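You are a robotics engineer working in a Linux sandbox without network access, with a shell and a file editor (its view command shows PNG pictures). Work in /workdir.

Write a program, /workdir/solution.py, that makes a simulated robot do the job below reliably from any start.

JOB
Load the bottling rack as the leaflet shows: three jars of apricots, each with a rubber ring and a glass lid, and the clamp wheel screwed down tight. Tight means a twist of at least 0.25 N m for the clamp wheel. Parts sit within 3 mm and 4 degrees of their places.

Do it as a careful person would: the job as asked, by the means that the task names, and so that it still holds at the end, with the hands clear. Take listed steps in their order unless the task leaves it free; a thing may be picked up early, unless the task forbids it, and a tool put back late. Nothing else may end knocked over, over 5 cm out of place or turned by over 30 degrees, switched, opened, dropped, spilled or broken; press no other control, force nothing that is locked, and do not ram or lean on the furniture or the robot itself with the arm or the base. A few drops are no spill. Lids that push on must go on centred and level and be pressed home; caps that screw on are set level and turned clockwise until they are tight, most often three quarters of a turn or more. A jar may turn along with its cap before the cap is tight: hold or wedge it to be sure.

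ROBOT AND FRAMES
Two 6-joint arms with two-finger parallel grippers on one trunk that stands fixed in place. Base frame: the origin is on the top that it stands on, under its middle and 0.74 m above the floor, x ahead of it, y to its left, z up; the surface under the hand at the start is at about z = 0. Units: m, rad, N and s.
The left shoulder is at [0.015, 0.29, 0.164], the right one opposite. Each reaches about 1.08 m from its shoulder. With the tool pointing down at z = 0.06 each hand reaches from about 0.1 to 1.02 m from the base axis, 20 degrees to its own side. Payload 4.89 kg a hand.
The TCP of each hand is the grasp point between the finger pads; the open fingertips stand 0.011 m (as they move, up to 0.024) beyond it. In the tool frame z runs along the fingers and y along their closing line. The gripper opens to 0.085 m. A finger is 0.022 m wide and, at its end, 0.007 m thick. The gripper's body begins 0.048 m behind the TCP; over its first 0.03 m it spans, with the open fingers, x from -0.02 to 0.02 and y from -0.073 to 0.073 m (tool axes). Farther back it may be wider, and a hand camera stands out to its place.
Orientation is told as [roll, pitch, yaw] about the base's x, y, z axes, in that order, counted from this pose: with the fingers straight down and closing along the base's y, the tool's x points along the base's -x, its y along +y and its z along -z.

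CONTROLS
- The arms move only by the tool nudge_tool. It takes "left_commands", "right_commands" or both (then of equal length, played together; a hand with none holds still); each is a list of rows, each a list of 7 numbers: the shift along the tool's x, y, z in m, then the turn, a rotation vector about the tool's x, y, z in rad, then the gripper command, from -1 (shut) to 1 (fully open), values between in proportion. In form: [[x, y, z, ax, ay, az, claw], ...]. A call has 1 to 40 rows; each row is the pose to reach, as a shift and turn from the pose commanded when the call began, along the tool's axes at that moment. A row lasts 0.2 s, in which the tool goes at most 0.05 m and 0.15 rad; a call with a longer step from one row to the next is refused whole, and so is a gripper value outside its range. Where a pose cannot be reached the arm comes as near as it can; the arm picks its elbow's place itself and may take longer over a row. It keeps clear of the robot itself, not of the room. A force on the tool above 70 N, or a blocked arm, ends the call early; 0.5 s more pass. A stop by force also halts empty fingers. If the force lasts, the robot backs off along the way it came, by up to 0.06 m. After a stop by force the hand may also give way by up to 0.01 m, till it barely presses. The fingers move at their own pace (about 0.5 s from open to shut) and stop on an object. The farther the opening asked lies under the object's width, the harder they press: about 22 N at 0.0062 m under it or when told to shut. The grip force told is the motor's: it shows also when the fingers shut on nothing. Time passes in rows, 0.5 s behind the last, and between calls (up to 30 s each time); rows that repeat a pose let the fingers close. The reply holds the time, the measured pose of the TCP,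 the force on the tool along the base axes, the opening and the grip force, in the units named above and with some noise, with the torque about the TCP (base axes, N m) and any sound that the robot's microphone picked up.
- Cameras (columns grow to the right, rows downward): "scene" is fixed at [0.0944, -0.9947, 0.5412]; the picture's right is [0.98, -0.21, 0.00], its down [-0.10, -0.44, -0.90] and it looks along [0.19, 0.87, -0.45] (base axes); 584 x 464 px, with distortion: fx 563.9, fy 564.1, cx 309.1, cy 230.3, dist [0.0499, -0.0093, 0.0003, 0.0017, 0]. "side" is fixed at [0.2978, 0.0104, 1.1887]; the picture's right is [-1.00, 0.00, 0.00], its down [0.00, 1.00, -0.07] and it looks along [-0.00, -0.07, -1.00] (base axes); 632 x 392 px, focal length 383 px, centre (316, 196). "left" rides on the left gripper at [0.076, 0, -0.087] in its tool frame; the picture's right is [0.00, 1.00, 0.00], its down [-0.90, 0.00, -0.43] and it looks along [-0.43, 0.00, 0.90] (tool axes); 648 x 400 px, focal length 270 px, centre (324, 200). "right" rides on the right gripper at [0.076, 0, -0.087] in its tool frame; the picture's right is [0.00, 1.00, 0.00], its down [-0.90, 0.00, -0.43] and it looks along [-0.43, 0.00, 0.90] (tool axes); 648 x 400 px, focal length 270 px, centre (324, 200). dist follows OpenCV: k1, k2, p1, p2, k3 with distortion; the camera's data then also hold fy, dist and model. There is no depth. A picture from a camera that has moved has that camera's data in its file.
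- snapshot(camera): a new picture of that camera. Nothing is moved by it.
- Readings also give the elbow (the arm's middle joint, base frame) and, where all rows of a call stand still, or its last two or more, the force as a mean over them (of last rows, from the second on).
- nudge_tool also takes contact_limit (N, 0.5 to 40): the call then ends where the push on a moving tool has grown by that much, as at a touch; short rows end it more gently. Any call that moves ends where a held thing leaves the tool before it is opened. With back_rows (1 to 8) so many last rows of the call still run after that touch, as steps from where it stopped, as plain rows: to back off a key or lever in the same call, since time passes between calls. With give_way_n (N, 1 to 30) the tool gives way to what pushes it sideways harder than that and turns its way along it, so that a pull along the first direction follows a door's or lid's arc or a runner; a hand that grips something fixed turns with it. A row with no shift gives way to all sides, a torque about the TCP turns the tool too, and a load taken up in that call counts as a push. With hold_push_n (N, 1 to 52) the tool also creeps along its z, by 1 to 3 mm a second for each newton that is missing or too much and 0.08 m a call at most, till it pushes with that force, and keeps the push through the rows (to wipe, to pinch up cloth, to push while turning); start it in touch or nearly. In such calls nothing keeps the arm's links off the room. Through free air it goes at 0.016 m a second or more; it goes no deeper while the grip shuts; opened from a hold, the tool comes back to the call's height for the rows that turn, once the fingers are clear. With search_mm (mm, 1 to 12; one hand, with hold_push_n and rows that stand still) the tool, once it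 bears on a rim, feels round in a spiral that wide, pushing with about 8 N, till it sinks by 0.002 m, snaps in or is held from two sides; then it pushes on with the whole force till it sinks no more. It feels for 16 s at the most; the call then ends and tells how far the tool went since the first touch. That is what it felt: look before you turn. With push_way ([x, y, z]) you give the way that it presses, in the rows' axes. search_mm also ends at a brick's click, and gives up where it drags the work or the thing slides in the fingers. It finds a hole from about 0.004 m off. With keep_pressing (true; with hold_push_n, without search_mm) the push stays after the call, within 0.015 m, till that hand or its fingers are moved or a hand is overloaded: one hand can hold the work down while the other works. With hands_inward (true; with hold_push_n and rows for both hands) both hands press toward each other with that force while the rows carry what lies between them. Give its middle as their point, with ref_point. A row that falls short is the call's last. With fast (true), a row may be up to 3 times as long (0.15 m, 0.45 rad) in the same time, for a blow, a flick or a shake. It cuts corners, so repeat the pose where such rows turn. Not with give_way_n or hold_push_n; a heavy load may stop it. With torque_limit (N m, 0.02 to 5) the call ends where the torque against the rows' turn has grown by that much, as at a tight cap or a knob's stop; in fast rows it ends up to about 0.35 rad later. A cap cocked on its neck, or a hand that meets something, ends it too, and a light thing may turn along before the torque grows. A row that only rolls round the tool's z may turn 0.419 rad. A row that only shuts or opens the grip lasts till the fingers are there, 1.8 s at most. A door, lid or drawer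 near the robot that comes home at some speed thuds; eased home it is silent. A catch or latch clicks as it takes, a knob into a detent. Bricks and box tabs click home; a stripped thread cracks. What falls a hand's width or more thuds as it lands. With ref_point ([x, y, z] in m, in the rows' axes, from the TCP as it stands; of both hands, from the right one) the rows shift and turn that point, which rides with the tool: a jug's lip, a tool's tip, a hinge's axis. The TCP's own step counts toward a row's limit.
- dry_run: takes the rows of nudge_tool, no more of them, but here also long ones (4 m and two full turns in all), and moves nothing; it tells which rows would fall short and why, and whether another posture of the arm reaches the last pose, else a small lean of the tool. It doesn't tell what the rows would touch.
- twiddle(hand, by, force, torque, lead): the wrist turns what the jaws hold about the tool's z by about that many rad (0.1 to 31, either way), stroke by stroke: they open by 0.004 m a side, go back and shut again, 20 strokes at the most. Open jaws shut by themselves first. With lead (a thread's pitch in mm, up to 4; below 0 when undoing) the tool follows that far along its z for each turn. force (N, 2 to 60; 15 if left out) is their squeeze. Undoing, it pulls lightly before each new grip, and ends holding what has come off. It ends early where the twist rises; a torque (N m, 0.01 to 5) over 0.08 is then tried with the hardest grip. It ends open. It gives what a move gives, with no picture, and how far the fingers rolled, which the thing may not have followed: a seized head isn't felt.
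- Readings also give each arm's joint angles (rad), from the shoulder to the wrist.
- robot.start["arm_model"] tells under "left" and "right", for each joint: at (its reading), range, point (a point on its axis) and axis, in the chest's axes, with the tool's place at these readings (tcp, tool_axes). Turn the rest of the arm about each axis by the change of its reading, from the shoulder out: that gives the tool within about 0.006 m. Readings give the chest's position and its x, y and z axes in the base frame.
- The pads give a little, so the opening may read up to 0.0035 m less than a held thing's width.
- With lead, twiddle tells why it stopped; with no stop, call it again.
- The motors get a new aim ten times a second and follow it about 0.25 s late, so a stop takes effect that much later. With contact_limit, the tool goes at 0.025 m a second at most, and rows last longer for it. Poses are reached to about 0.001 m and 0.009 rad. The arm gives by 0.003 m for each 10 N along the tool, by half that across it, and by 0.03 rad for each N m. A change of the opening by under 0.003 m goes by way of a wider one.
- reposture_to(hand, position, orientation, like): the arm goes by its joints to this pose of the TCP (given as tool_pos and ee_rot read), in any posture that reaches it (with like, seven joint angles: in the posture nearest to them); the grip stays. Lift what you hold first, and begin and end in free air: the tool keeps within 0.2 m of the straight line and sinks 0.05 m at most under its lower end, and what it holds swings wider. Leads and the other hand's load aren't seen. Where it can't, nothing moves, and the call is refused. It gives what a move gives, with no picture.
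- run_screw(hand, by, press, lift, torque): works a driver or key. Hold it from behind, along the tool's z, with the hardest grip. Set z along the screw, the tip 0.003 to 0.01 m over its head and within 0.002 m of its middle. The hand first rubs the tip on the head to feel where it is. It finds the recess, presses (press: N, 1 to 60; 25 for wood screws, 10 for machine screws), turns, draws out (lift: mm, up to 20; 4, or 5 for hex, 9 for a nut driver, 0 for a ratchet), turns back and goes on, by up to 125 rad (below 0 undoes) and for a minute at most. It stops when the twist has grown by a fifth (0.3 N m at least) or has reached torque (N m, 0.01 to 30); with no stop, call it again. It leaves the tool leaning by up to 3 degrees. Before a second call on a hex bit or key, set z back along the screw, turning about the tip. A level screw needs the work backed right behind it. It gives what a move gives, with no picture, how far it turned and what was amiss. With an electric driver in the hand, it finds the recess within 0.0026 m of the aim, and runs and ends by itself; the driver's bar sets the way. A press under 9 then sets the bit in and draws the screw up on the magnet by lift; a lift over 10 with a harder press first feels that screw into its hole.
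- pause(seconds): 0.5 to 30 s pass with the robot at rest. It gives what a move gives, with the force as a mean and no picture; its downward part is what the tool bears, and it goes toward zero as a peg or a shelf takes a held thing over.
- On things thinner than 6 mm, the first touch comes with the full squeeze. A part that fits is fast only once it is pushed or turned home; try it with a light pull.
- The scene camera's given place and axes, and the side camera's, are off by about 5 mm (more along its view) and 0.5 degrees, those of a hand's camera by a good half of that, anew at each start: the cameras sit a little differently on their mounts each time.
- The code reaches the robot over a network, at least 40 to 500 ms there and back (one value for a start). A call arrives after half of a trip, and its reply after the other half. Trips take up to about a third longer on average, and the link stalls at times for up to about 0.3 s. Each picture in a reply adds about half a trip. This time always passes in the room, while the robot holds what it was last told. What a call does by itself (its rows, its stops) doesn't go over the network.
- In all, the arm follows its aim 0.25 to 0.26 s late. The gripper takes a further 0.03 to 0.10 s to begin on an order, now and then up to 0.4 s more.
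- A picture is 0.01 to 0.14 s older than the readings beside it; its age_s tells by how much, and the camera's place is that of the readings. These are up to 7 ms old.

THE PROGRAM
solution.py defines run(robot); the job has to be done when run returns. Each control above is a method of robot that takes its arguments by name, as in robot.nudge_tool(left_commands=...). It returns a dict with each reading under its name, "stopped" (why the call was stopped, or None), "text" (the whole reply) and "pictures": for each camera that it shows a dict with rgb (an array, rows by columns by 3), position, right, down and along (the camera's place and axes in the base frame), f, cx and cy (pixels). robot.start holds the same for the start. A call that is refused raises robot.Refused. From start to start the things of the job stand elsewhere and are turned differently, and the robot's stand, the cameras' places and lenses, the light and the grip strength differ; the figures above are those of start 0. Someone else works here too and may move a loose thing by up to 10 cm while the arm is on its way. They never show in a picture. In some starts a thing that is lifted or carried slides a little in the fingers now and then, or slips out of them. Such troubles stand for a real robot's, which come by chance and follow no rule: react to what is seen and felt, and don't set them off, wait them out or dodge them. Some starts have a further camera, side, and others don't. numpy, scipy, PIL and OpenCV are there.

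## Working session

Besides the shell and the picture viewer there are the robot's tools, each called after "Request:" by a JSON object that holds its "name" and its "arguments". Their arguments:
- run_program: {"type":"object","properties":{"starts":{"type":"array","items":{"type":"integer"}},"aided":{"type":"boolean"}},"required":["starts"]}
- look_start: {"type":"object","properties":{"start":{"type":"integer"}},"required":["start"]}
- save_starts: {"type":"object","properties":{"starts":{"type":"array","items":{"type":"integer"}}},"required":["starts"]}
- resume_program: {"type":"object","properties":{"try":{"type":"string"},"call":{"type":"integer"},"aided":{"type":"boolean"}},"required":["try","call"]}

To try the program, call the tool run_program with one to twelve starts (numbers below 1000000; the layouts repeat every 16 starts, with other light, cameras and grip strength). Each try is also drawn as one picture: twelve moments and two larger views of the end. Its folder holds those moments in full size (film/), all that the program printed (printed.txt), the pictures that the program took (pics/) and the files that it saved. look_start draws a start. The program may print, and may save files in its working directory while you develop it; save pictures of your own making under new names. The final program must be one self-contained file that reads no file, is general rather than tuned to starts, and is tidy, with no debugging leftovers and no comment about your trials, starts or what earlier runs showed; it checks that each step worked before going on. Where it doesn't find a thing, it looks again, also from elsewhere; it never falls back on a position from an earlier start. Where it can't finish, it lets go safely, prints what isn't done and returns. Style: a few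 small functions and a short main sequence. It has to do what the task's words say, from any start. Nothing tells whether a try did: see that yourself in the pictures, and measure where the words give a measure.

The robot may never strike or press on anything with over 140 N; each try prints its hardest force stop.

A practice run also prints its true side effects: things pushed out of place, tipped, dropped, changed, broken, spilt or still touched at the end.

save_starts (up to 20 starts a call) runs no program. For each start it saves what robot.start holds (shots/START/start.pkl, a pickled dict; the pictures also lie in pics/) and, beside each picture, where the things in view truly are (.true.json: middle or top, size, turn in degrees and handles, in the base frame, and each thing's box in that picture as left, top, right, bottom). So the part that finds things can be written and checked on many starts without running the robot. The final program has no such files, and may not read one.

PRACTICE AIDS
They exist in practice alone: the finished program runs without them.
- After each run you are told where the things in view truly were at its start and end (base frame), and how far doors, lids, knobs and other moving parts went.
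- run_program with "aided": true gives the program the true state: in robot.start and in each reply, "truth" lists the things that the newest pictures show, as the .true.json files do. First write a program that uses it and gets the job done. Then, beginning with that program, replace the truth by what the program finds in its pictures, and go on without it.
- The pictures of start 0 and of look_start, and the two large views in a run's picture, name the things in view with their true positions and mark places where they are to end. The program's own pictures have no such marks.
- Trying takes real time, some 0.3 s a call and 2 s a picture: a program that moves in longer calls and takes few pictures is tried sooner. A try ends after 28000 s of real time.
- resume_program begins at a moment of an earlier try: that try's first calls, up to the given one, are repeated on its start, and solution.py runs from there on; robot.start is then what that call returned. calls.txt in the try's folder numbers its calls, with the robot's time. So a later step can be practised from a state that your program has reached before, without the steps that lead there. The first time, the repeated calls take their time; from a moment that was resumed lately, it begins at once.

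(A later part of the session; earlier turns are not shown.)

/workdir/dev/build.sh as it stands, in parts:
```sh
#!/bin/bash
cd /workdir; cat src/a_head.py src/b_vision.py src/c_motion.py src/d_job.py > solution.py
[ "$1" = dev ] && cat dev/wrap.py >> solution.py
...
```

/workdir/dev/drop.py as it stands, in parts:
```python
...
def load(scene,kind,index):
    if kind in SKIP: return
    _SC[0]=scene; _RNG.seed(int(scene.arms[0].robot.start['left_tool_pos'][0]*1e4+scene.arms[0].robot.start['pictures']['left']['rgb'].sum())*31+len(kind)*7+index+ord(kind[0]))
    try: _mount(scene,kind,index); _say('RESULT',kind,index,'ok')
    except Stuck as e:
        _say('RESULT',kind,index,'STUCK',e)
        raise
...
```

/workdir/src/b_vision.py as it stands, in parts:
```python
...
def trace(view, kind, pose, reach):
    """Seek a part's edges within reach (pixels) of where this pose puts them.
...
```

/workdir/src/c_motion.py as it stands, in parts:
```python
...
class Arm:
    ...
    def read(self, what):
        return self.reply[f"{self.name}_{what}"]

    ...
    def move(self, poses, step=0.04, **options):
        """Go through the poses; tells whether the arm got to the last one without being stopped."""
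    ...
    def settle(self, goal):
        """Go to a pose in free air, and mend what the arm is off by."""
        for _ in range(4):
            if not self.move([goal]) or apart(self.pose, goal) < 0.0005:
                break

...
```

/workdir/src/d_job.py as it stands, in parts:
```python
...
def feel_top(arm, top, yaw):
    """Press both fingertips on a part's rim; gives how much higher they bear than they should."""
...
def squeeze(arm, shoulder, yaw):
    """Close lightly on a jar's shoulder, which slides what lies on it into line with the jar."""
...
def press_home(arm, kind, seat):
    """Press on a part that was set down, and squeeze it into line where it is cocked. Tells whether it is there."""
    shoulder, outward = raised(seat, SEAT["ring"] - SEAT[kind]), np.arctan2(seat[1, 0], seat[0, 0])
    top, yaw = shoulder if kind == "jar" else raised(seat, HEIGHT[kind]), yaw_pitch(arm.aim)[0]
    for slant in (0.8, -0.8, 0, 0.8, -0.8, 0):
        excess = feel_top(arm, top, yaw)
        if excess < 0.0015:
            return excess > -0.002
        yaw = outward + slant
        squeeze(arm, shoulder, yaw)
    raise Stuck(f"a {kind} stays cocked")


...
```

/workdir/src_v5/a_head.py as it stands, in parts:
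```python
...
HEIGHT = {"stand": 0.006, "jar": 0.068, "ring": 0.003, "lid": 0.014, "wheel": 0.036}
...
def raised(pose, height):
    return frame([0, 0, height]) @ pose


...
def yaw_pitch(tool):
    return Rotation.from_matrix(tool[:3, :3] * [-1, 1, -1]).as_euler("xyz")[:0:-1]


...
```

```bash
cd /workdir && awk '/== ring 0/,/== lid 1/' runs/023_start19/trace.txt | cut -c1-170; awk '/== lid 2/,0' runs/023_start19/trace.txt | grep -v turn_tight | cut -c1-170
```

```text
  343 == ring 0
  343 plan_pick left [ 0.45 -1.11  0.03 -0.3   0.  ] at 262.0 18.0 34.2
  348   [26] fit_loose ring q 0.91 at 262.8 19.5 17.5 d 0.8 0.5 0.0 tilt 0.0 | err -0.2 -0.5 0.0 ttilt 0
  358   [27] seize ring q 0.62 at 262.9 19.4 17.5 d 0.1 0.1 0.0 tilt 0.0 | err -0.1 -0.6 0.0 ttilt 0
  362 pick held 0.4 -0.0 17.3 w 0.0537
  365   move travel left at 347.5 161.9 135.3 off -2.2 -0.0 -2.0 F [-0.1, -0.5, 1.4] Tz -0.02 w 0.0537  
  365 fit_held [28] q 0.47 d 0.0 0.0 1.9 tilt 0.5
  365   [28] find_seat stand q 0.49 at 259.1 196.6 0.0 d 0.3 0.5 0.0 tilt 0.0 | err 0.1 -0.4 -0.0 ttilt 0
  365   [28] find_seat jar q 0.87 at 308.4 180.0 6.0 d 0.2 1.0 0.0 tilt 0.0 | err 0.4 0.0 -0.0 ttilt 0
  373   move lower left at 307.9 180.6 86.3 off -0.9 0.8 16.9 F [-0.2, -0.5, -0.4] Tz -0.01 w 0.0537 the force on the tool changed by as much 
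  373 lower True -0.9 0.8 4.9
  384   move feel_top left at 309.2 179.4 90.6 off 0.8 -0.6 7.9 F [0.4, -0.3, 0.5] Tz -0.01 w 0.0462 the force on the tool changed by as much 
  386 feel_top -0.1
  386 == ring 1
  397 plan_pick right [0.33 0.97 0.03 0.39 0.  ] at 246.0 -150.0 34.2
  409   [29] fit_loose ring q 0.88 at 243.3 -149.1 17.5 d -1.3 -0.1 0.0 tilt 0.0 | err 0.3 -0.1 0.0 ttilt 0
  422   [30] seize ring q 0.60 at 243.0 -149.3 17.5 d -0.4 0.1 0.0 tilt 0.0 | err 0.0 -0.3 0.0 ttilt 0
  426 pick held 0.2 0.0 17.2 w 0.0541
  430   move travel right at 254.9 291.8 135.0 off 1.3 -0.7 -2.2 F [0.6, -0.6, -1.0] Tz -0.02 w 0.0526  
  430 fit_held [31] q 0.53 d 0.0 0.0 6.7 tilt 15.9
  430   [31] find_seat stand q 0.54 at 257.4 196.8 0.0 d -1.5 -0.1 0.0 tilt 0.0 | err -1.6 -0.2 -0.0 ttilt 0
  430   [31] find_seat jar q 0.76 at 249.1 247.7 6.0 d -0.1 -0.5 0.0 tilt 0.0 | err 0.1 0.7 -0.0 ttilt 0
  432   move lower right at 253.3 250.9 94.2 off 1.4 2.6 2.1 F [-0.6, -0.2, -0.4] Tz -0.01 w 0.0526  
  434   move settle right at 252.8 249.3 93.4 off 0.9 1.0 5.3 F [4.0, 3.4, 10.8] Tz 0.06 w 0.0526  
  435   move settle right at 252.6 249.7 93.1 off 0.7 1.4 5.0 F [3.4, 3.4, 20.0] Tz 0.11 w 0.0526  
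  436   move settle right at 253.6 249.7 92.2 off 1.7 1.4 4.1 F [9.0, 5.5, 24.9] Tz 0.21 w 0.0544  
  437   move settle right at 254.2 248.9 91.2 off 2.3 0.6 3.1 F [14.4, 6.4, 28.1] Tz 0.22 w 0.0562  
  438   move lower right at 254.5 249.3 92.7 off 2.6 1.0 28.6 F [-0.9, 1.8, 5.2] Tz 0.01 w 0.0528 the force on the tool changed by as much 
  438 lower True 2.6 1.0 16.6
  449   move feel_top right at 249.0 248.6 90.8 off -0.1 0.9 8.1 F [0.6, -0.2, 1.0] Tz -0.04 w 0.0463 the force on the tool changed by as much 
  451 feel_top 0.1
  451 == ring 2
  451 plan_pick right [0.41 1.07 0.03 0.08 0.  ] at 254.0 -64.0 34.2
  455   move travel right at 255.0 -66.3 128.4 off 1.0 -2.3 1.4 F [-0.8, -0.5, -0.6] Tz 0.04 w 0.0851  
  455   [32] fit_loose ring q 0.95 at 253.6 -64.8 17.5 d -0.9 -0.3 0.0 tilt 0.0 | err 0.6 0.2 0.0 ttilt 0
  462   move seize right at 253.1 -62.1 34.5 off -0.5 2.7 0.3 F [0.1, 0.0, 0.5] Tz 0.01 w 0.0706  
  463   [33] seize ring q 0.61 at 252.7 -65.1 17.5 d -0.8 0.5 0.0 tilt 0.0 | err -0.3 -0.1 0.0 ttilt 0
  466 pick held 0.1 0.0 16.0 w 0.0537
  473 fit_held [34] q 0.42 d 0.0 -0.0 3.6 tilt 0.2
  473   [34] find_seat stand q 0.52 at 259.0 196.0 0.0 d 1.0 -0.3 0.0 tilt 0.0 | err -0.0 -1.0 -0.0 ttilt 0
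  473   [34] find_seat jar q 0.85 at 219.9 163.1 6.0 d -1.0 0.1 0.0 tilt 0.0 | err 0.9 0.1 -0.0 ttilt 0
  480   move lower right at 219.8 163.4 86.2 off 0.0 0.4 19.8 F [0.5, -0.7, 1.2] Tz 0.04 w 0.0523 the force on the tool changed by as much 
  480 lower True 0.0 0.4 7.8
  493   move feel_top right at 219.5 164.2 90.7 off -0.4 1.1 8.0 F [-1.1, 0.0, 0.6] Tz 0.0 w 0.0465 the force on the tool changed by as much 
  494 feel_top 0.0
  494 == lid 0
  494 plan_pick right [ 0.45  0.84  0.02 -0.01  0.  ] at 360.0 -88.0 23.2
  502   [35] fit_loose lid q 0.76 at 366.2 -86.1 0.0 d -1.6 0.8 0.0 tilt 0.0 | err 0.2 -0.1 0.0 ttilt 0
  513   [36] seize lid q 0.72 at 366.1 -85.3 0.0 d 0.3 0.7 0.0 tilt 0.0 | err 0.1 0.7 0.0 ttilt 0
  516 pick held 0.3 -0.0 23.1 w 0.0404
  516 place FAILED
  523   move look_around right at 367.7 -87.3 251.5 off 2.1 -0.1 1.5 F [0.0, 1.0, 0.0] Tz 0.02 w 0.0854  
  523 plan_pick right [ 0.45  0.83  0.02 -0.01  0.  ] at 364.0 -88.0 23.2
  527   move travel right at 362.1 -85.6 127.9 off -1.9 2.4 0.9 F [0.6, -0.3, -0.9] Tz 0.02 w 0.0854  
  527   [38] fit_loose lid q 0.82 at 363.4 -87.7 0.0 d -1.3 -1.2 0.0 tilt 0.0 | err 0.4 -0.7 0.0 ttilt 0
  539   [39] seize lid q 0.67 at 363.0 -87.5 0.0 d -0.2 0.4 0.0 tilt 0.0 | err 0.0 -0.5 0.0 ttilt 0
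  542 pick held -0.2 -0.0 23.8 w 0.054
  546   move travel right at 354.6 175.2 145.1 off 2.2 1.0 1.3 F [-0.2, -0.1, -0.9] Tz 0.02 w 0.054  
  546 fit_held [40] q 0.83 d -0.0 -0.0 -1.2 tilt 0.6
  546   [40] find_seat stand q 0.49 at 259.4 197.6 0.0 d 0.3 1.5 0.0 tilt 0.0 | err 0.4 0.6 -0.0 ttilt 0
  546   [40] find_seat ring q 0.74 at 308.1 181.5 66.0 d -0.5 1.8 0.0 tilt 0.0 | err 0.1 0.5 -0.5 ttilt 0
  548   move lower right at 307.0 180.6 107.8 off -1.0 -0.8 -2.2 F [-0.6, -1.3, -0.6] Tz -0.05 w 0.054  
  555   move lower right at 308.1 180.5 92.8 off 0.1 -0.9 10.8 F [0.0, 0.5, 0.7] Tz 0.01 w 0.054 the force on the tool changed by as much 
  555 lower True 0.1 -0.9 -1.2
  569   move feel_top right at 308.6 182.3 104.3 off 0.5 0.8 7.6 F [-0.4, 0.5, 0.3] Tz 0.0 w 0.0461 the force on the tool changed by as much 
  570 feel_top -0.4
  570 == lid 1
  651 == lid 2
  651 plan_pick right [ 0.55  0.84  0.02 -0.08  0.  ] at 428.0 -6.0 23.2
  655   [46] fit_loose lid q 0.62 at 424.9 -7.2 0.0 d -3.3 0.5 0.0 tilt 0.0 | err 0.9 -0.2 0.0 ttilt 0
  664   [47] seize lid q 0.78 at 424.5 -6.8 0.0 d -0.2 0.5 0.0 tilt 0.0 | err 0.5 0.2 0.0 ttilt 0
  668 pick held 0.2 0.0 22.9 w 0.0539
  676 fit_held [48] q 0.80 d -0.0 -0.0 -1.0 tilt 0.2
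  676   [48] find_seat stand q 0.49 at 258.5 195.4 0.0 d 1.4 -1.1 0.0 tilt 0.0 | err -0.5 -1.6 -0.0 ttilt 0
  676   [48] find_seat ring q 0.71 at 219.3 163.1 66.0 d -1.1 -0.0 0.0 tilt 0.0 | err 0.3 -0.9 -0.5 ttilt 0
  684   move lower right at 218.8 162.7 91.7 off -0.4 -0.4 10.8 F [0.6, 0.6, 0.3] Tz -0.02 w 0.0539 the force on the tool changed by as much 
  684 lower True -0.4 -0.4 -1.2
  698   move feel_top right at 219.5 163.4 104.4 off 0.2 0.3 7.7 F [0.3, -0.5, 0.8] Tz 0.0 w 0.0465 the force on the tool changed by as much 
  699 feel_top -0.3
  699 == wheel 0
  712   move travel right at -231.1 -692.9 343.6 off 3.9 -2.8 3.6 F [-0.2, -0.1, 0.2] Tz 0.01 w 0.0465  
  712 plan_pick left [ 0.33 -0.05  0.04 -0.1   0.  ] at 390.0 402.0 41.0
  721   move travel left at 392.1 399.7 126.7 off 2.1 -2.3 -0.3 F [0.2, -0.6, 0.5] Tz -0.03 w 0.0846  
  721   [49] fit_loose wheel q 0.84 at 391.7 402.7 0.0 d -0.1 0.8 0.0 tilt 0.0 | err 0.7 -0.3 0.0 ttilt 0
  728   [50] seize wheel q 0.72 at 391.7 402.5 0.0 d -0.1 -0.3 0.0 tilt 0.0 | err 0.7 -0.5 0.0 ttilt 0
  732 pick held 0.1 0.0 40.9 w 0.0361
  736 fit_held [51] q 0.43 d -0.0 -0.0 -0.4 tilt 0.4
  736   [51] find_seat stand q 0.24 at 262.1 195.2 0.0 d 4.2 0.5 0.0 tilt 0.0 | err 3.1 -1.8 -0.0 ttilt 0
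  741   move lower left at 257.4 195.4 140.4 off -0.8 -0.7 23.4 F [-0.8, 0.3, -1.8] Tz 0.0 w 0.0361 the force on the tool changed by as much 
  747   move lower left at 259.8 196.4 128.2 off 2.4 1.0 -12.2 F [0.4, 0.8, -1.1] Tz 0.03 w 0.0355 it sank and bears again, or is held from ['the left tool went since the
  747 lower True 1.6 0.3 -0.8
  754   move travel left at 254.7 194.7 168.9 off -3.3 -1.5 -1.1 F [-0.2, 0.0, 0.3] Tz 0.01 w 0.0851  
  754   [52] tighten wheel q 0.52 at 259.3 196.7 87.7 d 1.0 0.9 0.0 tilt 0.0 | err 0.3 -0.3 -0.3 ttilt 0
  758   move tighten left at 261.8 197.0 129.6 off 2.5 0.3 0.9 F [-1.5, 0.2, 0.0] Tz 0.0 w 0.0524  
  943   move let_go left at 259.1 196.2 188.7 off -0.7 -0.1 -2.7 F [-0.9, 0.0, -0.3] Tz -0.04 w 0.0523  
  944   [53] tighten wheel q 0.47 at 258.1 198.6 83.7 d -1.8 1.4 -0.0 tilt 0.0 | err 0.1 0.6 0.7 ttilt 0
  946   move withdraw left at 262.7 195.9 342.1 off 3.6 -0.3 2.1 F [0.3, 0.7, -0.6] Tz 0.02 w 0.0853  
```

```bash
cd /workdir && python - <<'EOF'
import pickle,numpy as np
L=pickle.load(open('runs/023_start19/log.pkl','rb'))
for i in range(30,47):
    l=L[i]
    print(i,int(l['t']),l['tag'],l['step'],[(t['centre'],t['tilt']) for t in l['truth'] if t['name']=='rubber ring' and t['centre'][2]>.05], np.round(l['pose'][:3,0],2))
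EOF
cat dev/sl.py | head -30; python dev/sl.py 023_start19 31 34 40 43
```

```text
30 422 seize ring 1 [([0.308, 0.181, 0.068], 0)] [-0.6 -0.8  0. ]
31 430 place ring 1 [([0.308, 0.181, 0.068], 0), ([0.255, 0.293, 0.123], 15)] [-0.08 -1.   -0.  ]
32 454 sight ring 2 [([0.308, 0.181, 0.068], 0), ([0.252, 0.248, 0.072], 11)] [-0.68 -0.73  0.  ]
33 462 seize ring 2 [([0.308, 0.181, 0.068], 0), ([0.252, 0.248, 0.072], 11)] [-0.68 -0.73  0.  ]
34 473 place ring 2 [([0.308, 0.181, 0.068], 0), ([0.178, 0.141, 0.122], 7), ([0.252, 0.248, 0.072], 11)] [ 0.9   0.43 -0.  ]
35 501 sight lid 0 [([0.308, 0.181, 0.068], 0), ([0.219, 0.164, 0.068], 0), ([0.252, 0.248, 0.072], 11)] [-0.87 -0.5   0.  ]
36 513 seize lid 0 [([0.308, 0.181, 0.068], 0), ([0.219, 0.164, 0.068], 0), ([0.252, 0.248, 0.072], 11)] [-0.87 -0.5  -0.  ]
37 522 look_around lid 0 [([0.308, 0.181, 0.068], 0), ([0.219, 0.164, 0.068], 0), ([0.252, 0.248, 0.072], 11)] [-0.87 -0.5  -0.  ]
38 526 sight lid 0 [([0.308, 0.181, 0.068], 0), ([0.219, 0.164, 0.068], 0), ([0.252, 0.248, 0.072], 11)] [-0.87 -0.5  -0.  ]
39 538 seize lid 0 [([0.308, 0.181, 0.068], 0), ([0.219, 0.164, 0.068], 0), ([0.252, 0.248, 0.072], 11)] [-0.87 -0.5   0.  ]
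40 546 place lid 0 [([0.308, 0.181, 0.068], 0), ([0.219, 0.164, 0.068], 0), ([0.252, 0.248, 0.072], 11)] [-1.    0.08  0.01]
41 575 sight lid 1 [([0.308, 0.181, 0.068], 0), ([0.219, 0.164, 0.068], 0), ([0.252, 0.248, 0.072], 11)] [-1.    0.    0.01]
42 589 seize lid 1 [([0.308, 0.181, 0.068], 0), ([0.219, 0.164, 0.068], 0), ([0.252, 0.248, 0.072], 11)] [-1.  0. -0.]
43 599 place lid 1 [([0.308, 0.181, 0.068], 0), ([0.219, 0.164, 0.068], 0), ([0.252, 0.248, 0.072], 11)] [-0.08 -1.   -0.  ]
44 628 place lid 1 [([0.308, 0.181, 0.068], 0), ([0.219, 0.164, 0.068], 0), ([0.249, 0.247, 0.068], 0)] [-0.06 -1.   -0.  ]
45 631 place lid 1 [([0.308, 0.181, 0.068], 0), ([0.219, 0.164, 0.068], 0), ([0.249, 0.247, 0.068], 0)] [-0.08 -1.   -0.  ]
46 655 sight lid 2 [([0.308, 0.181, 0.068], 0), ([0.219, 0.164, 0.068], 0), ([0.249, 0.247, 0.068], 0)] [-0.86 -0.5  -0.  ]
# show log pictures: sl.py run idx...
import sys,pickle,cv2,numpy as np
L=pickle.load(open(f'/workdir/runs/{sys.argv[1]}/log.pkl','rb'))
ims=[]
for i in map(int,sys.argv[2:]):
    im=cv2.imdecode(L[i]['pic']['rgb'],1)[:,:,::-1].copy(); cv2.putText(im,f"{i} {L[i]['tag']} {L[i]['step']}",(5,20),0,.6,(0,255,255),2); ims.append(im)
if len(ims)%2 and len(ims)>1: ims.append(ims[0]*0)
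cv2.imwrite('/tmp/o.png',ims[0] if len(ims)==1 else np.vstack([np.hstack(ims[k:k+2]) for k in range(0,len(ims),2)]))
```

View /tmp/o.png

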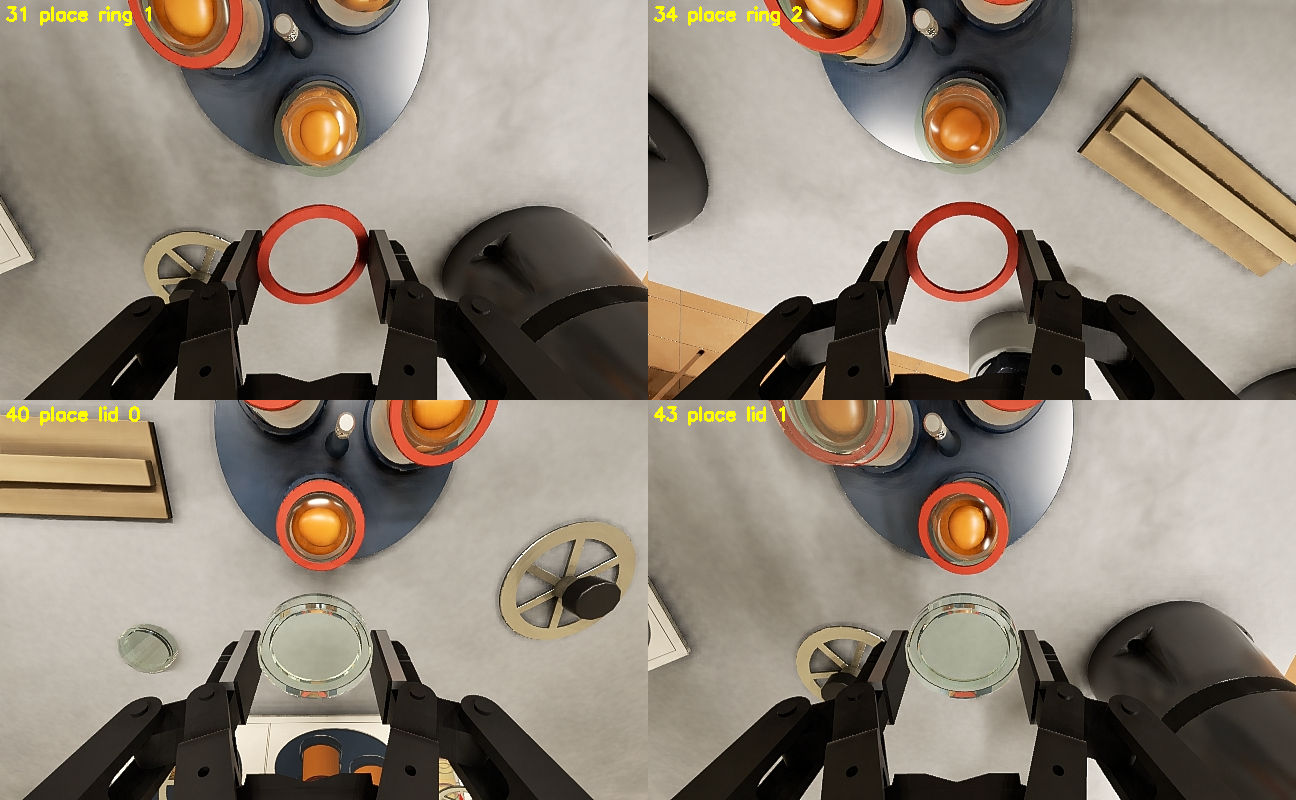

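```bash
cd /workdir && python - <<'EOF'
import glob,re
rows=[]
for d in sorted(glob.glob('runs/01[3-8]_*')+glob.glob('runs/023_*')):
    try: T=open(d+'/trace.txt').read().split('\n')
    except: continue
    step='';cur=None
    for l in T:
        m=re.search(r'== (\w+) (\d)',l)
        if m: step=m[1]; cur=None
        m=re.search(r'fit_held \[(\d+)\] q ([\d.]+) d (\S+) (\S+) (\S+) tilt (\S+)',l)
        if m: cur=dict(d=d[5:],k=step,q=float(m[2]),dz=float(m[5]),tilt=float(m[6]),ev=[]); rows.append(cur)
        elif cur is not None:
            m=re.search(r'^ *\d+ (lower (True|False) \S+ \S+ (\S+)|feel_top (\S+)|squeeze|place FAILED)',l)
            if m: cur['ev'].append(('L'+m[3]) if m[3] else ('f'+m[4]) if m[4] else m[1][:5])
for k in ('ring','lid','jar','wheel'):
    R=[r for r in rows if r['k']==k]
    print(k,len(R),'with squeeze',sum('squee' in r['ev'] for r in R))
    for r in R:
        if (r['tilt']>4 or abs(r['dz'])>(5 if k!='jar' else 9) ) and r['q']>.3 or (k=='ring' and 'squee' in r['ev']): print('  ',r['d'],r['q'],r['dz'],r['tilt'],' '.join(r['ev']))
EOF
```

```text
ring 36 with squeeze 1
   023_start15 0.54 2.7 0.4 L10.4 f7.7 squee f-0.2
   023_start19 0.53 6.7 15.9 L16.6 f0.1
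lid 38 with squeeze 0
   023_start13 0.77 -3.1 6.4 L-1.0 f-0.4
   023_start23 0.73 2.0 6.2 L2.7
   023_start23 0.53 -1.7 4.2 L1.2 f-0.3
jar 36 with squeeze 0
   023_start30 0.48 -14.5 0.5 L3.4 f-0.1
wheel 12 with squeeze 0
```

```bash
cd /workdir && awk '/== ring 0/,/== ring 1/' runs/018_start19/trace.txt | cut -c1-150; python - <<'EOF'
import glob,re,pickle
for d in sorted(glob.glob('runs/01[3-8]_*')+glob.glob('runs/023_*')):
    try: L=pickle.load(open(d+'/log.pkl','rb')); T=open(d+'/trace.txt').read()
    except: continue
    for i,l in enumerate(L):
        if l['tag']=='place' and l['step'].startswith('ring'):
            h=[t for t in l['truth'] if t['name']=='rubber ring' and t['centre'][2]>.1]
            if h and h[0]['tilt']>=9:
                seg=T[T.index(f'[{i}]'):]; seg=seg[:seg.index('==')]
                print(d[5:],i,h[0]['tilt'],'pitch %.2f'%abs(l['pose'][2,0]),[x[1] for x in re.findall(r'\d+ (lower \w+ \S+ \S+ |feel_top |(?=squeeze)|(?=place FAILED))(\S+)',seg)])
EOF
```

```text
  380 == ring 0
  380 plan_pick left [ 0.45 -1.11  0.03 -0.32  0.  ] at 262.0 18.0 34.2
  385   [32] pick ring q 0.89 at 262.4 19.7 17.5 d 0.5 0.3 0.0 tilt 0.0 | err -0.6 -0.3 0.0 ttilt 0
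  399   [33] pick ring q 0.57 at 263.0 19.9 17.5 d 0.0 0.6 0.0 tilt 0.0 | err -0.0 -0.1 0.0 ttilt 0
  402 pick held 1.0 -0.0 16.7 w 0.0541
  405   move travel left at 348.9 167.8 135.5 off -2.6 2.7 -1.2 F [-0.6, 0.8, -0.1] Tz -0.01 w 0.0541  
  405   [34] place ring q 0.52 at 348.1 168.0 120.1 d -0.0 0.0 1.3 tilt 2.9 | err 0.0 0.0 2.6 ttilt 1
  405   [34] find_seat stand q 0.51 at 259.1 196.7 0.0 d 0.0 0.6 0.0 tilt 0.0 | err 0.1 -0.3 -0.0 ttilt 0
  405   [34] find_seat jar q 0.92 at 308.9 179.2 6.0 d 0.8 0.4 0.0 tilt 0.0 | err -0.1 0.2 -0.0 ttilt 0
  408   move lower left at 312.5 179.1 100.3 off 2.0 0.2 3.0 F [-1.4, 0.2, 0.0] Tz 0.0 w 0.0541  
  414   move lower left at 309.2 179.2 85.5 off -1.3 0.3 12.2 F [0.4, -1.3, -0.7] Tz -0.03 w 0.0541 the force on the tool changed by as much 
  414 lower True -1.3 0.3 4.2
  428   move feel_top left at 309.9 177.9 90.7 off 1.0 -1.3 8.0 F [-0.8, -0.2, 1.4] Tz 0.0 w 0.046 the force on the tool changed by as much 
  429 feel_top 0.0
  429 == ring 1
013_start14 37 10 pitch 0.65 ['5.6', '5.2', '3.5']
013_start14 38 11 pitch 0.67 ['5.2', '3.5']
018_start17 38 14 pitch 0.00 ['12.8', '0.0']
023_start19 31 15 pitch 0.00 ['16.6', '0.1']
```

```bash
cd /workdir && python - <<'EOF'
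def sub(path, pairs):
    s=open(path).read()
    for a,b in pairs:
        assert s.count(a)==1,(path,s.count(a),a)
        s=s.replace(a,b)
    open(path,'w').write(s)
sub('src/c_motion.py',[('''        """Go to a pose in free air, and mend what the arm is off by."""
        for _ in range(4):
            if not self.move([goal]) or''','''        """Go to a pose nearby and mend what the arm is off by, unless it touches something."""
        for _ in range(4):
            if not self.move([goal], contact_limit=4) or''')])
sub('src/d_job.py',[('''    top, yaw = shoulder if kind == "jar" else raised(seat, HEIGHT[kind]), yaw_pitch(arm.aim)[0]
    for slant in (0.8, -0.8, 0, 0.8, -0.8, 0):
        excess = feel_top(arm, top, yaw)
        if excess < 0.0015:
            return excess > -0.002
        yaw = outward + slant
        squeeze(arm, shoulder, yaw)
''','''    top = shoulder if kind == "jar" else raised(seat, HEIGHT[kind])
    cocked = kind == "ring"  # A ring is let go above its seat, and may have caught on the neck.
    for yaw in (yaw_pitch(arm.aim)[0], *(outward + slant for slant in (0.8, -0.8, 0, 0.8, -0.8))):
        if cocked:
            squeeze(arm, shoulder, yaw)
        excess = feel_top(arm, top, yaw)
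        cocked = excess > 0.0015
        if not cocked:
            return excess > -0.002
''')])
EOF
dev/build.sh dev
```

```text
1115 solution.py
```

Request:
{"name": "run_program", "arguments": {"starts": [64,65,66,67,68,54,55,56,57,58,59,62], "aided": true}}

```text
start 64: the program ran to its end; ended at 847 s after 418 calls; force stops 0; side effects: none; picture: runs/025_start64/film.png
truly, at the start (base frame, m): iron jar stand middle [0.346, 0.005, 0.05], turned -101.0 degrees; jar of apricots middle [0.297, -0.167, 0.034], turned -14.0 degrees; rubber ring middle [0.294, -0.272, 0.019], turned -115.0 degrees; glass lid middle [0.425, -0.404, 0.007], turned 126.0 degrees; jar of apricots middle [0.369, 0.347, 0.034], turned -65.0 degrees; rubber ring middle [0.258, -0.349, 0.019], turned -115.0 degrees; glass lid middle [0.433, -0.224, 0.007], turned -95.0 degrees; jar of apricots middle [0.158, 0.081, 0.034], turned 5.0 degrees; rubber ring middle [0.221, -0.426, 0.019], turned -115.0 degrees; glass lid middle [0.452, -0.503, 0.007], turned 159.0 degrees; clamp wheel middle [0.185, 0.229, 0.018], turned -99.0 degrees; leaflet middle [0.633, -0.155, 0.133], turned -85.0 degrees
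truly, at the end (base frame, m): iron jar stand middle [0.345, 0.004, 0.05], turned -101.0 degrees; jar of apricots middle [0.312, -0.034, 0.04], turned -71.0 degrees; rubber ring middle [0.397, -0.005, 0.067], turned -70.0 degrees; glass lid middle [0.396, -0.005, 0.076], turned 145.0 degrees; jar of apricots middle [0.396, -0.005, 0.04], turned -107.0 degrees; rubber ring middle [0.329, 0.053, 0.067], turned 58.0 degrees; glass lid middle [0.311, -0.035, 0.076], turned -76.0 degrees; jar of apricots middle [0.329, 0.053, 0.04], turned 143.0 degrees; rubber ring middle [0.311, -0.035, 0.067], turned 95.0 degrees; glass lid middle [0.329, 0.053, 0.076], turned -77.0 degrees; clamp wheel middle [0.345, 0.004, 0.101], turned -143.0 degrees; leaflet middle [0.633, -0.155, 0.133], turned -85.0 degrees
The rack is loaded, and the wheel is tight at 0.49 N m.

start 65: the program ran to its end; ended at 889 s after 398 calls; force stops 0; side effects: none; picture: runs/025_start65/film.png
truly, at the start (base frame, m): iron jar stand middle [0.36, -0.026, 0.05], turned -88.0 degrees; jar of apricots middle [0.28, 0.123, 0.034], turned -118.0 degrees; rubber ring middle [0.177, -0.185, 0.019], turned -73.0 degrees; glass lid middle [0.437, -0.255, 0.007], turned 176.0 degrees; jar of apricots middle [0.165, 0.04, 0.034], turned 85.0 degrees; rubber ring middle [0.201, -0.266, 0.019], turned -73.0 degrees; glass lid middle [0.21, -0.069, 0.007], turned 163.0 degrees; jar of apricots middle [0.262, 0.333, 0.034], turned 74.0 degrees; rubber ring middle [0.225, -0.348, 0.019], turned -73.0 degrees; glass lid middle [0.333, -0.206, 0.007], turned 162.0 degrees; clamp wheel middle [0.397, 0.286, 0.018], turned -163.0 degrees; leaflet middle [0.641, 0.065, 0.133], turned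 -95.0 degrees
truly, at the end (base frame, m): iron jar stand middle [0.359, -0.026, 0.05], turned -88.0 degrees; jar of apricots middle [0.333, 0.019, 0.04], turned -53.0 degrees; rubber ring middle [0.413, -0.024, 0.067], turned -16.0 degrees; glass lid middle [0.336, -0.073, 0.076], turned 119.0 degrees; jar of apricots middle [0.412, -0.024, 0.04], turned 57.0 degrees; rubber ring middle [0.333, 0.019, 0.067], turned 119.0 degrees; glass lid middle [0.413, -0.025, 0.076], turned 180.0 degrees; jar of apricots middle [0.335, -0.072, 0.04], turned -90.0 degrees; rubber ring middle [0.335, -0.072, 0.067], turned -103.0 degrees; glass lid middle [0.334, 0.019, 0.076], turned -30.0 degrees; clamp wheel middle [0.359, -0.026, 0.101], turned 130.0 degrees; leaflet middle [0.641, 0.065, 0.133], turned -95.0 degrees; ring rest middle [0.201, -0.266, 0.009], turned -73.0 degrees
The rack is loaded, and the wheel is tight at 0.46 N m.

start 66: the program ran to its end; ended at 782 s after 376 calls; force stops 0; side effects: none; picture: runs/025_start66/film.png
truly, at the start (base frame, m): iron jar stand middle [0.304, -0.002, 0.05], turned -45.0 degrees; jar of apricots middle [0.281, 0.485, 0.034], turned -59.0 degrees; rubber ring middle [0.223, -0.207, 0.019], turned -93.0 degrees; glass lid middle [0.316, -0.402, 0.007], turned -129.0 degrees; jar of apricots middle [0.454, 0.333, 0.034], turned -150.0 degrees; rubber ring middle [0.218, -0.292, 0.019], turned -93.0 degrees; glass lid middle [0.416, -0.468, 0.007], turned 125.0 degrees; jar of apricots middle [0.402, 0.172, 0.034], turned -85.0 degrees; rubber ring middle [0.214, -0.376, 0.019], turned -93.0 degrees; glass lid middle [0.332, -0.287, 0.007], turned -131.0 degrees; clamp wheel middle [0.168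, 0.234, 0.018], turned -127.0 degrees; leaflet middle [0.581, -0.009, 0.133], turned -99.0 degrees
truly, at the end (base frame, m): iron jar stand middle [0.304, -0.003, 0.05], turned -45.0 degrees; jar of apricots middle [0.317, -0.053, 0.04], turned -164.0 degrees; rubber ring middle [0.341, 0.034, 0.067], turned 1.0 degrees; glass lid middle [0.254, 0.011, 0.076], turned 112.0 degrees; jar of apricots middle [0.253, 0.011, 0.04], turned -61.0 degrees; rubber ring middle [0.254, 0.011, 0.067], turned 165.0 degrees; glass lid middle [0.317, -0.052, 0.076], turned 97.0 degrees; jar of apricots middle [0.341, 0.034, 0.04], turned -85.0 degrees; rubber ring middle [0.318, -0.053, 0.067], turned -44.0 degrees; glass lid middle [0.342, 0.034, 0.076], turned -40.0 degrees; clamp wheel middle [0.304, -0.003, 0.101], turned 179.0 degrees; leaflet middle [0.581, -0.009, 0.133], turned -99.0 degrees; ring rest middle [0.219, -0.292, 0.009], turned -93.0 degrees
The rack is loaded, and the wheel is tight at 0.50 N m.

start 67: the program ran to its end; ended at 922 s after 408 calls; force stops 0; side effects: none; picture: runs/025_start67/film.png
truly, at the start (base frame, m): iron jar stand middle [0.259, 0.197, 0.05], turned 11.0 degrees; jar of apricots middle [0.064, 0.558, 0.034], turned -1.0 degrees; rubber ring middle [0.263, 0.02, 0.019], turned -97.0 degrees; glass lid middle [0.366, -0.086, 0.007], turned 178.0 degrees; jar of apricots middle [0.229, 0.397, 0.034], turned 61.0 degrees; rubber ring middle [0.253, -0.065, 0.019], turned -97.0 degrees; glass lid middle [0.446, -0.244, 0.007], turned 37.0 degrees; jar of apricots middle [0.223, 0.641, 0.034], turned 12.0 degrees; rubber ring middle [0.243, -0.149, 0.019], turned -97.0 degrees; glass lid middle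 [0.424, -0.007, 0.007], turned -98.0 degrees; clamp wheel middle [0.391, 0.403, 0.018], turned -180.0 degrees; leaflet middle [0.632, 0.145, 0.133], turned -94.0 degrees; ring rest middle [0.253, -0.065, 0.009], turned -97.0 degrees
truly, at the end (base frame, m): iron jar stand middle [0.258, 0.198, 0.05], turned 12.0 degrees; jar of apricots middle [0.22, 0.163, 0.04], turned 117.0 degrees; rubber ring middle [0.307, 0.181, 0.067], turned -54.0 degrees; glass lid middle [0.307, 0.181, 0.076], turned 144.0 degrees; jar of apricots middle [0.248, 0.248, 0.04], turned 74.0 degrees; rubber ring middle [0.22, 0.163, 0.067], turned 62.0 degrees; glass lid middle [0.248, 0.248, 0.076], turned 124.0 degrees; jar of apricots middle [0.307, 0.181, 0.04], turned -97.0 degrees; rubber ring middle [0.248, 0.248, 0.067], turned -62.0 degrees; glass lid middle [0.221, 0.163, 0.076], turned 78.0 degrees; clamp wheel middle [0.258, 0.198, 0.101], turned 126.0 degrees; ring rest middle [0.253, -0.065, 0.009], turned -97.0 degrees; leaflet middle [0.632, 0.145, 0.133], turned -94.0 degrees
The rack is loaded, and the wheel is tight at 0.49 N m.

start 68: the program ran to its end; ended at 795 s after 409 calls; force stops 0; side effects: none; picture: runs/025_start68/film.png
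truly, at the start (base frame, m): iron jar stand middle [0.216, 0.086, 0.05], turned -74.0 degrees; jar of apricots middle [0.348, -0.183, 0.034], turned -96.0 degrees; rubber ring middle [0.221, -0.176, 0.019], turned -91.0 degrees; glass lid middle [0.126, -0.249, 0.007], turned 101.0 degrees; jar of apricots middle [0.128, 0.278, 0.034], turned 119.0 degrees; rubber ring middle [0.219, -0.261, 0.019], turned -91.0 degrees; glass lid middle [0.377, 0.023, 0.007], turned 6.0 degrees; jar of apricots middle [0.263, 0.346, 0.034], turned 126.0 degrees; rubber ring middle [0.218, -0.346, 0.019], turned -91.0 degrees; glass lid middle [0.348, -0.466, 0.007], turned 35.0 degrees; clamp wheel middle [0.522, 0.26, 0.018], turned 55.0 degrees; leaflet middle [0.572, -0.063, 0.133], turned -97.0 degrees
truly, at the end (base frame, m): iron jar stand middle [0.214, 0.085, 0.05], turned -74.0 degrees; jar of apricots middle [0.265, 0.099, 0.04], turned -66.0 degrees; rubber ring middle [0.265, 0.099, 0.067], turned -111.0 degrees; glass lid middle [0.178, 0.122, 0.076], turned 101.0 degrees; jar of apricots middle [0.177, 0.121, 0.04], turned 164.0 degrees; rubber ring middle [0.178, 0.121, 0.067], turned -64.0 degrees; glass lid middle [0.266, 0.098, 0.076], turned 36.0 degrees; jar of apricots middle [0.201, 0.033, 0.04], turned -24.0 degrees; rubber ring middle [0.201, 0.033, 0.067], turned -120.0 degrees; glass lid middle [0.201, 0.032, 0.076], turned -25.0 degrees; clamp wheel middle [0.214, 0.085, 0.101], turned 35.0 degrees
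The rack is loaded, and the wheel is tight at 0.39 N m.

start 54: the program ran to its end; ended at 872 s after 421 calls; force stops 0; side effects: none; picture: runs/025_start54/film.png
truly, at the start (base frame, m): iron jar stand middle [0.279, -0.01, 0.05], turned -24.0 degrees; jar of apricots middle [0.342, 0.379, 0.034], turned 32.0 degrees; rubber ring middle [0.206, -0.199, 0.019], turned -71.0 degrees; glass lid middle [0.404, -0.185, 0.007], turned -5.0 degrees; jar of apricots middle [0.129, 0.173, 0.034], turned -149.0 degrees; rubber ring middle [0.234, -0.279, 0.019], turned -71.0 degrees; glass lid middle [0.359, -0.296, 0.007], turned -168.0 degrees; jar of apricots middle [0.157, 0.27, 0.034], turned 7.0 degrees; rubber ring middle [0.263, -0.359, 0.019], turned -71.0 degrees; glass lid middle [0.518, -0.281, 0.007], turned 4.0 degrees; clamp wheel middle [0.388, 0.2, 0.018], turned 86.0 degrees; leaflet middle [0.623, 0.056, 0.133], turned -81.0 degrees
truly, at the end (base frame, m): iron jar stand middle [0.278, -0.009, 0.05], turned -24.0 degrees; jar of apricots middle [0.225, -0.015, 0.04], turned 144.0 degrees; rubber ring middle [0.31, -0.051, 0.067], turned -54.0 degrees; glass lid middle [0.31, -0.05, 0.076], turned -14.0 degrees; jar of apricots middle [0.31, -0.05, 0.04], turned 96.0 degrees; rubber ring middle [0.3, 0.04, 0.067], turned 60.0 degrees; glass lid middle [0.299, 0.04, 0.076], turned -56.0 degrees; jar of apricots middle [0.299, 0.04, 0.04], turned -17.0 degrees; rubber ring middle [0.225, -0.015, 0.067], turned -158.0 degrees; glass lid middle [0.225, -0.014, 0.076], turned -110.0 degrees; clamp wheel middle [0.278, -0.009, 0.101], turned 19.0 degrees; leaflet middle [0.623, 0.056, 0.133], turned -81.0 degrees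; ring rest middle [0.234, -0.279, 0.009], turned -71.0 degrees
The rack is loaded, and the wheel is tight at 0.44 N m.

start 55: the program ran to its end; ended at 800 s after 367 calls; force stops 0; side effects: none; picture: runs/025_start55/film.png
truly, at the start (base frame, m): iron jar stand middle [0.291, -0.034, 0.05], turned -87.0 degrees; jar of apricots middle [0.254, 0.155, 0.034], turned 64.0 degrees; rubber ring middle [0.261, -0.215, 0.019], turned -86.0 degrees; glass lid middle [0.457, -0.036, 0.007], turned 24.0 degrees; jar of apricots middle [0.386, 0.351, 0.034], turned -90.0 degrees; rubber ring middle [0.268, -0.3, 0.019], turned -86.0 degrees; glass lid middle [0.459, -0.225, 0.007], turned 175.0 degrees; jar of apricots middle [0.237, 0.237, 0.034], turned 92.0 degrees; rubber ring middle [0.274, -0.385, 0.019], turned -86.0 degrees; glass lid middle [0.178, -0.427, 0.007], turned -84.0 degrees; clamp wheel middle [0.437, 0.174, 0.018], turned 171.0 degrees; leaflet middle [0.647, 0.051, 0.133], turned -94.0 degrees; ring rest middle [0.268, -0.3, 0.009], turned -86.0 degrees
truly, at the end (base frame, m): iron jar stand middle [0.29, -0.031, 0.05], turned -88.0 degrees; jar of apricots middle [0.341, -0.03, 0.04], turned 6.0 degrees; rubber ring middle [0.342, -0.031, 0.067], turned -140.0 degrees; glass lid middle [0.341, -0.031, 0.076], turned 40.0 degrees; jar of apricots middle [0.265, -0.076, 0.04], turned 106.0 degrees; rubber ring middle [0.263, 0.014, 0.067], turned -59.0 degrees; glass lid middle [0.263, 0.013, 0.076], turned 179.0 degrees; jar of apricots middle [0.263, 0.013, 0.04], turned 139.0 degrees; rubber ring middle [0.265, -0.076, 0.067], turned -119.0 degrees; glass lid middle [0.265, -0.076, 0.076], turned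 -172.0 degrees; clamp wheel middle [0.29, -0.031, 0.101], turned 125.0 degrees; ring rest middle [0.268, -0.3, 0.009], turned -86.0 degrees; leaflet middle [0.647, 0.051, 0.133], turned -94.0 degrees
The rack is loaded, and the wheel is tight at 0.43 N m.

start 56: the program ran to its end; ended at 831 s after 377 calls; force stops 0; side effects: none; picture: runs/025_start56/film.png
truly, at the start (base frame, m): iron jar stand middle [0.302, 0.041, 0.05], turned -91.0 degrees; jar of apricots middle [0.446, -0.055, 0.034], turned -103.0 degrees; rubber ring middle [0.314, -0.119, 0.019], turned -102.0 degrees; glass lid middle [0.303, -0.426, 0.007], turned -127.0 degrees; jar of apricots middle [0.15, 0.098, 0.034], turned -84.0 degrees; rubber ring middle [0.297, -0.202, 0.019], turned -102.0 degrees; glass lid middle [0.464, -0.2, 0.007], turned -80.0 degrees; jar of apricots middle [0.411, 0.429, 0.034], turned -117.0 degrees; rubber ring middle [0.28, -0.285, 0.019], turned -102.0 degrees; glass lid middle [0.061, -0.239, 0.007], turned -94.0 degrees; clamp wheel middle [0.357, 0.272, 0.018], turned 136.0 degrees; leaflet middle [0.626, 0.155, 0.133], turned -97.0 degrees; ring rest middle [0.297, -0.202, 0.009], turned -102.0 degrees
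truly, at the end (base frame, m): iron jar stand middle [0.301, 0.042, 0.05], turned -91.0 degrees; jar of apricots middle [0.352, 0.041, 0.04], turned -106.0 degrees; rubber ring middle [0.352, 0.041, 0.067], turned -54.0 degrees; glass lid middle [0.275, -0.002, 0.076], turned -172.0 degrees; jar of apricots middle [0.276, 0.088, 0.04], turned -57.0 degrees; rubber ring middle [0.276, 0.088, 0.067], turned 60.0 degrees; glass lid middle [0.276, 0.087, 0.076], turned 64.0 degrees; jar of apricots middle [0.275, -0.002, 0.04], turned 106.0 degrees; rubber ring middle [0.275, -0.002, 0.067], turned -142.0 degrees; glass lid middle [0.353, 0.041, 0.076], turned -29.0 degrees; clamp wheel middle [0.301, 0.042, 0.101], turned 84.0 degrees; ring rest middle [0.297, -0.202, 0.009], turned -102.0 degrees; leaflet middle [0.626, 0.155, 0.133], turned -97.0 degrees
Stopped: the wheel didn't come down tight on the lids. Not done: tightening the wheel.

start 57: the program ran to its end; ended at 904 s after 449 calls; force stops 0; side effects: none; picture: runs/025_start57/film.png
truly, at the start (base frame, m): iron jar stand middle [0.275, -0.018, 0.05], turned -91.0 degrees; jar of apricots middle [0.151, 0.184, 0.034], turned 81.0 degrees; rubber ring middle [0.224, -0.177, 0.019], turned -101.0 degrees; glass lid middle [0.282, -0.479, 0.007], turned 9.0 degrees; jar of apricots middle [0.4, 0.393, 0.034], turned 90.0 degrees; rubber ring middle [0.208, -0.261, 0.019], turned -101.0 degrees; glass lid middle [0.33, -0.346, 0.007], turned -60.0 degrees; jar of apricots middle [0.264, 0.379, 0.034], turned 83.0 degrees; rubber ring middle [0.191, -0.344, 0.019], turned -101.0 degrees; glass lid middle [0.421, -0.204, 0.007], turned -130.0 degrees; clamp wheel middle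 [0.339, 0.223, 0.018], turned 105.0 degrees; leaflet middle [0.577, 0.081, 0.133], turned -95.0 degrees
truly, at the end (base frame, m): iron jar stand middle [0.273, -0.019, 0.05], turned -92.0 degrees; jar of apricots middle [0.249, 0.028, 0.04], turned 114.0 degrees; rubber ring middle [0.324, -0.021, 0.067], turned -129.0 degrees; glass lid middle [0.246, -0.065, 0.076], turned -37.0 degrees; jar of apricots middle [0.324, -0.02, 0.04], turned 53.0 degrees; rubber ring middle [0.248, 0.028, 0.067], turned -79.0 degrees; glass lid middle [0.249, 0.028, 0.076], turned -47.0 degrees; jar of apricots middle [0.245, -0.064, 0.04], turned 67.0 degrees; rubber ring middle [0.245, -0.065, 0.067], turned -76.0 degrees; glass lid middle [0.323, -0.02, 0.076], turned -102.0 degrees; clamp wheel middle [0.273, -0.019, 0.101], turned 59.0 degrees; leaflet middle [0.577, 0.081, 0.133], turned -95.0 degrees; ring rest middle [0.208, -0.261, 0.009], turned -101.0 degrees
The rack is loaded, and the wheel is tight at 0.61 N m.

start 58: the program ran to its end; ended at 933 s after 396 calls; force stops 0; side effects: none; picture: runs/025_start58/film.png
truly, at the start (base frame, m): iron jar stand middle [0.354, 0.018, 0.05], turned 109.0 degrees; jar of apricots middle [0.116, 0.19, 0.034], turned -146.0 degrees; rubber ring middle [0.261, -0.196, 0.019], turned -76.0 degrees; glass lid middle [0.411, -0.211, 0.007], turned 7.0 degrees; jar of apricots middle [0.263, 0.248, 0.034], turned 77.0 degrees; rubber ring middle [0.281, -0.279, 0.019], turned -76.0 degrees; glass lid middle [0.103, -0.26, 0.007], turned -38.0 degrees; jar of apricots middle [0.194, 0.379, 0.034], turned -27.0 degrees; rubber ring middle [0.301, -0.361, 0.019], turned -76.0 degrees; glass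 lid middle [0.498, -0.34, 0.007], turned 137.0 degrees; clamp wheel middle [0.47, 0.304, 0.018], turned -166.0 degrees; leaflet middle [0.621, -0.01, 0.133], turned -84.0 degrees
truly, at the end (base frame, m): iron jar stand middle [0.353, 0.019, 0.05], turned 108.0 degrees; jar of apricots middle [0.391, -0.015, 0.04], turned 126.0 degrees; rubber ring middle [0.392, -0.016, 0.067], turned -161.0 degrees; glass lid middle [0.365, 0.07, 0.076], turned 114.0 degrees; jar of apricots middle [0.364, 0.07, 0.04], turned 80.0 degrees; rubber ring middle [0.364, 0.069, 0.067], turned 44.0 degrees; glass lid middle [0.391, -0.015, 0.076], turned -7.0 degrees; jar of apricots middle [0.303, 0.003, 0.04], turned -39.0 degrees; rubber ring middle [0.303, 0.003, 0.067], turned -162.0 degrees; glass lid middle [0.304, 0.003, 0.076], turned 34.0 degrees; clamp wheel middle [0.353, 0.019, 0.101], turned 132.0 degrees; leaflet middle [0.621, -0.01, 0.133], turned -84.0 degrees
The rack is loaded, and the wheel is tight at 0.46 N m.

start 59: the program ran to its end; ended at 854 s after 410 calls; force stops 0; side effects: none; picture: runs/025_start59/film.png
truly, at the start (base frame, m): iron jar stand middle [0.383, 0.055, 0.05], turned -80.0 degrees; jar of apricots middle [0.167, 0.004, 0.034], turned 80.0 degrees; rubber ring middle [0.183, -0.113, 0.019], turned -101.0 degrees; glass lid middle [0.455, -0.149, 0.007], turned 132.0 degrees; jar of apricots middle [0.277, 0.295, 0.034], turned -114.0 degrees; rubber ring middle [0.167, -0.196, 0.019], turned -101.0 degrees; glass lid middle [0.286, -0.261, 0.007], turned -84.0 degrees; jar of apricots middle [0.394, 0.396, 0.034], turned -21.0 degrees; rubber ring middle [0.151, -0.28, 0.019], turned -101.0 degrees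; glass lid middle [0.514, -0.322, 0.007], turned 48.0 degrees; clamp wheel middle [0.178, 0.14, 0.018], turned 180.0 degrees; leaflet middle [0.631, 0.019, 0.133], turned -95.0 degrees
truly, at the end (base frame, m): iron jar stand middle [0.382, 0.055, 0.05], turned -80.0 degrees; jar of apricots middle [0.348, 0.096, 0.04], turned -110.0 degrees; rubber ring middle [0.433, 0.064, 0.067], turned -134.0 degrees; glass lid middle [0.433, 0.065, 0.076], turned 172.0 degrees; jar of apricots middle [0.364, 0.007, 0.04], turned 93.0 degrees; rubber ring middle [0.348, 0.096, 0.067], turned 70.0 degrees; glass lid middle [0.349, 0.095, 0.076], turned 90.0 degrees; jar of apricots middle [0.433, 0.065, 0.04], turned -56.0 degrees; rubber ring middle [0.363, 0.006, 0.067], turned -138.0 degrees; glass lid middle [0.363, 0.006, 0.076], turned -2.0 degrees; clamp wheel middle [0.382, 0.055, 0.101], turned -179.0 degrees; leaflet middle [0.631, 0.019, 0.133], turned -95.0 degrees
The rack is loaded, and the wheel is tight at 0.58 N m.

start 62: the program ran to its end; ended at 752 s after 360 calls; force stops 0; side effects: none; picture: runs/025_start62/film.png
truly, at the start (base frame, m): iron jar stand middle [0.264, -0.018, 0.05], turned 5.0 degrees; jar of apricots middle [0.208, 0.22, 0.034], turned 139.0 degrees; rubber ring middle [0.234, -0.216, 0.019], turned -113.0 degrees; glass lid middle [0.43, -0.118, 0.007], turned 42.0 degrees; jar of apricots middle [0.301, 0.336, 0.034], turned 129.0 degrees; rubber ring middle [0.201, -0.295, 0.019], turned -113.0 degrees; glass lid middle [0.434, 0.117, 0.007], turned 39.0 degrees; jar of apricots middle [0.095, 0.295, 0.034], turned 173.0 degrees; rubber ring middle [0.168, -0.373, 0.019], turned -113.0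 degrees; glass lid middle [0.347, -0.428, 0.007], turned -32.0 degrees; clamp wheel middle [0.49, 0.253, 0.018], turned -174.0 degrees; leaflet middle [0.635, -0.109, 0.133], turned -88.0 degrees
truly, at the end (base frame, m): iron jar stand middle [0.263, -0.018, 0.05], turned 4.0 degrees; jar of apricots middle [0.31, -0.041, 0.04], turned 83.0 degrees; rubber ring middle [0.31, -0.042, 0.067], turned -78.0 degrees; glass lid middle [0.26, 0.033, 0.076], turned -165.0 degrees; jar of apricots middle [0.26, 0.033, 0.04], turned 148.0 degrees; rubber ring middle [0.26, 0.033, 0.067], turned 44.0 degrees; glass lid middle [0.311, -0.042, 0.076], turned 27.0 degrees; jar of apricots middle [0.22, -0.047, 0.04], turned 147.0 degrees; rubber ring middle [0.22, -0.047, 0.067], turned 108.0 degrees; glass lid middle [0.22, -0.048, 0.076], turned 46.0 degrees; clamp wheel middle [0.263, -0.018, 0.101], turned 132.0 degrees; ring rest middle [0.201, -0.295, 0.009], turned -113.0 degrees
The rack is loaded, and the wheel is tight at 0.61 N m.
```

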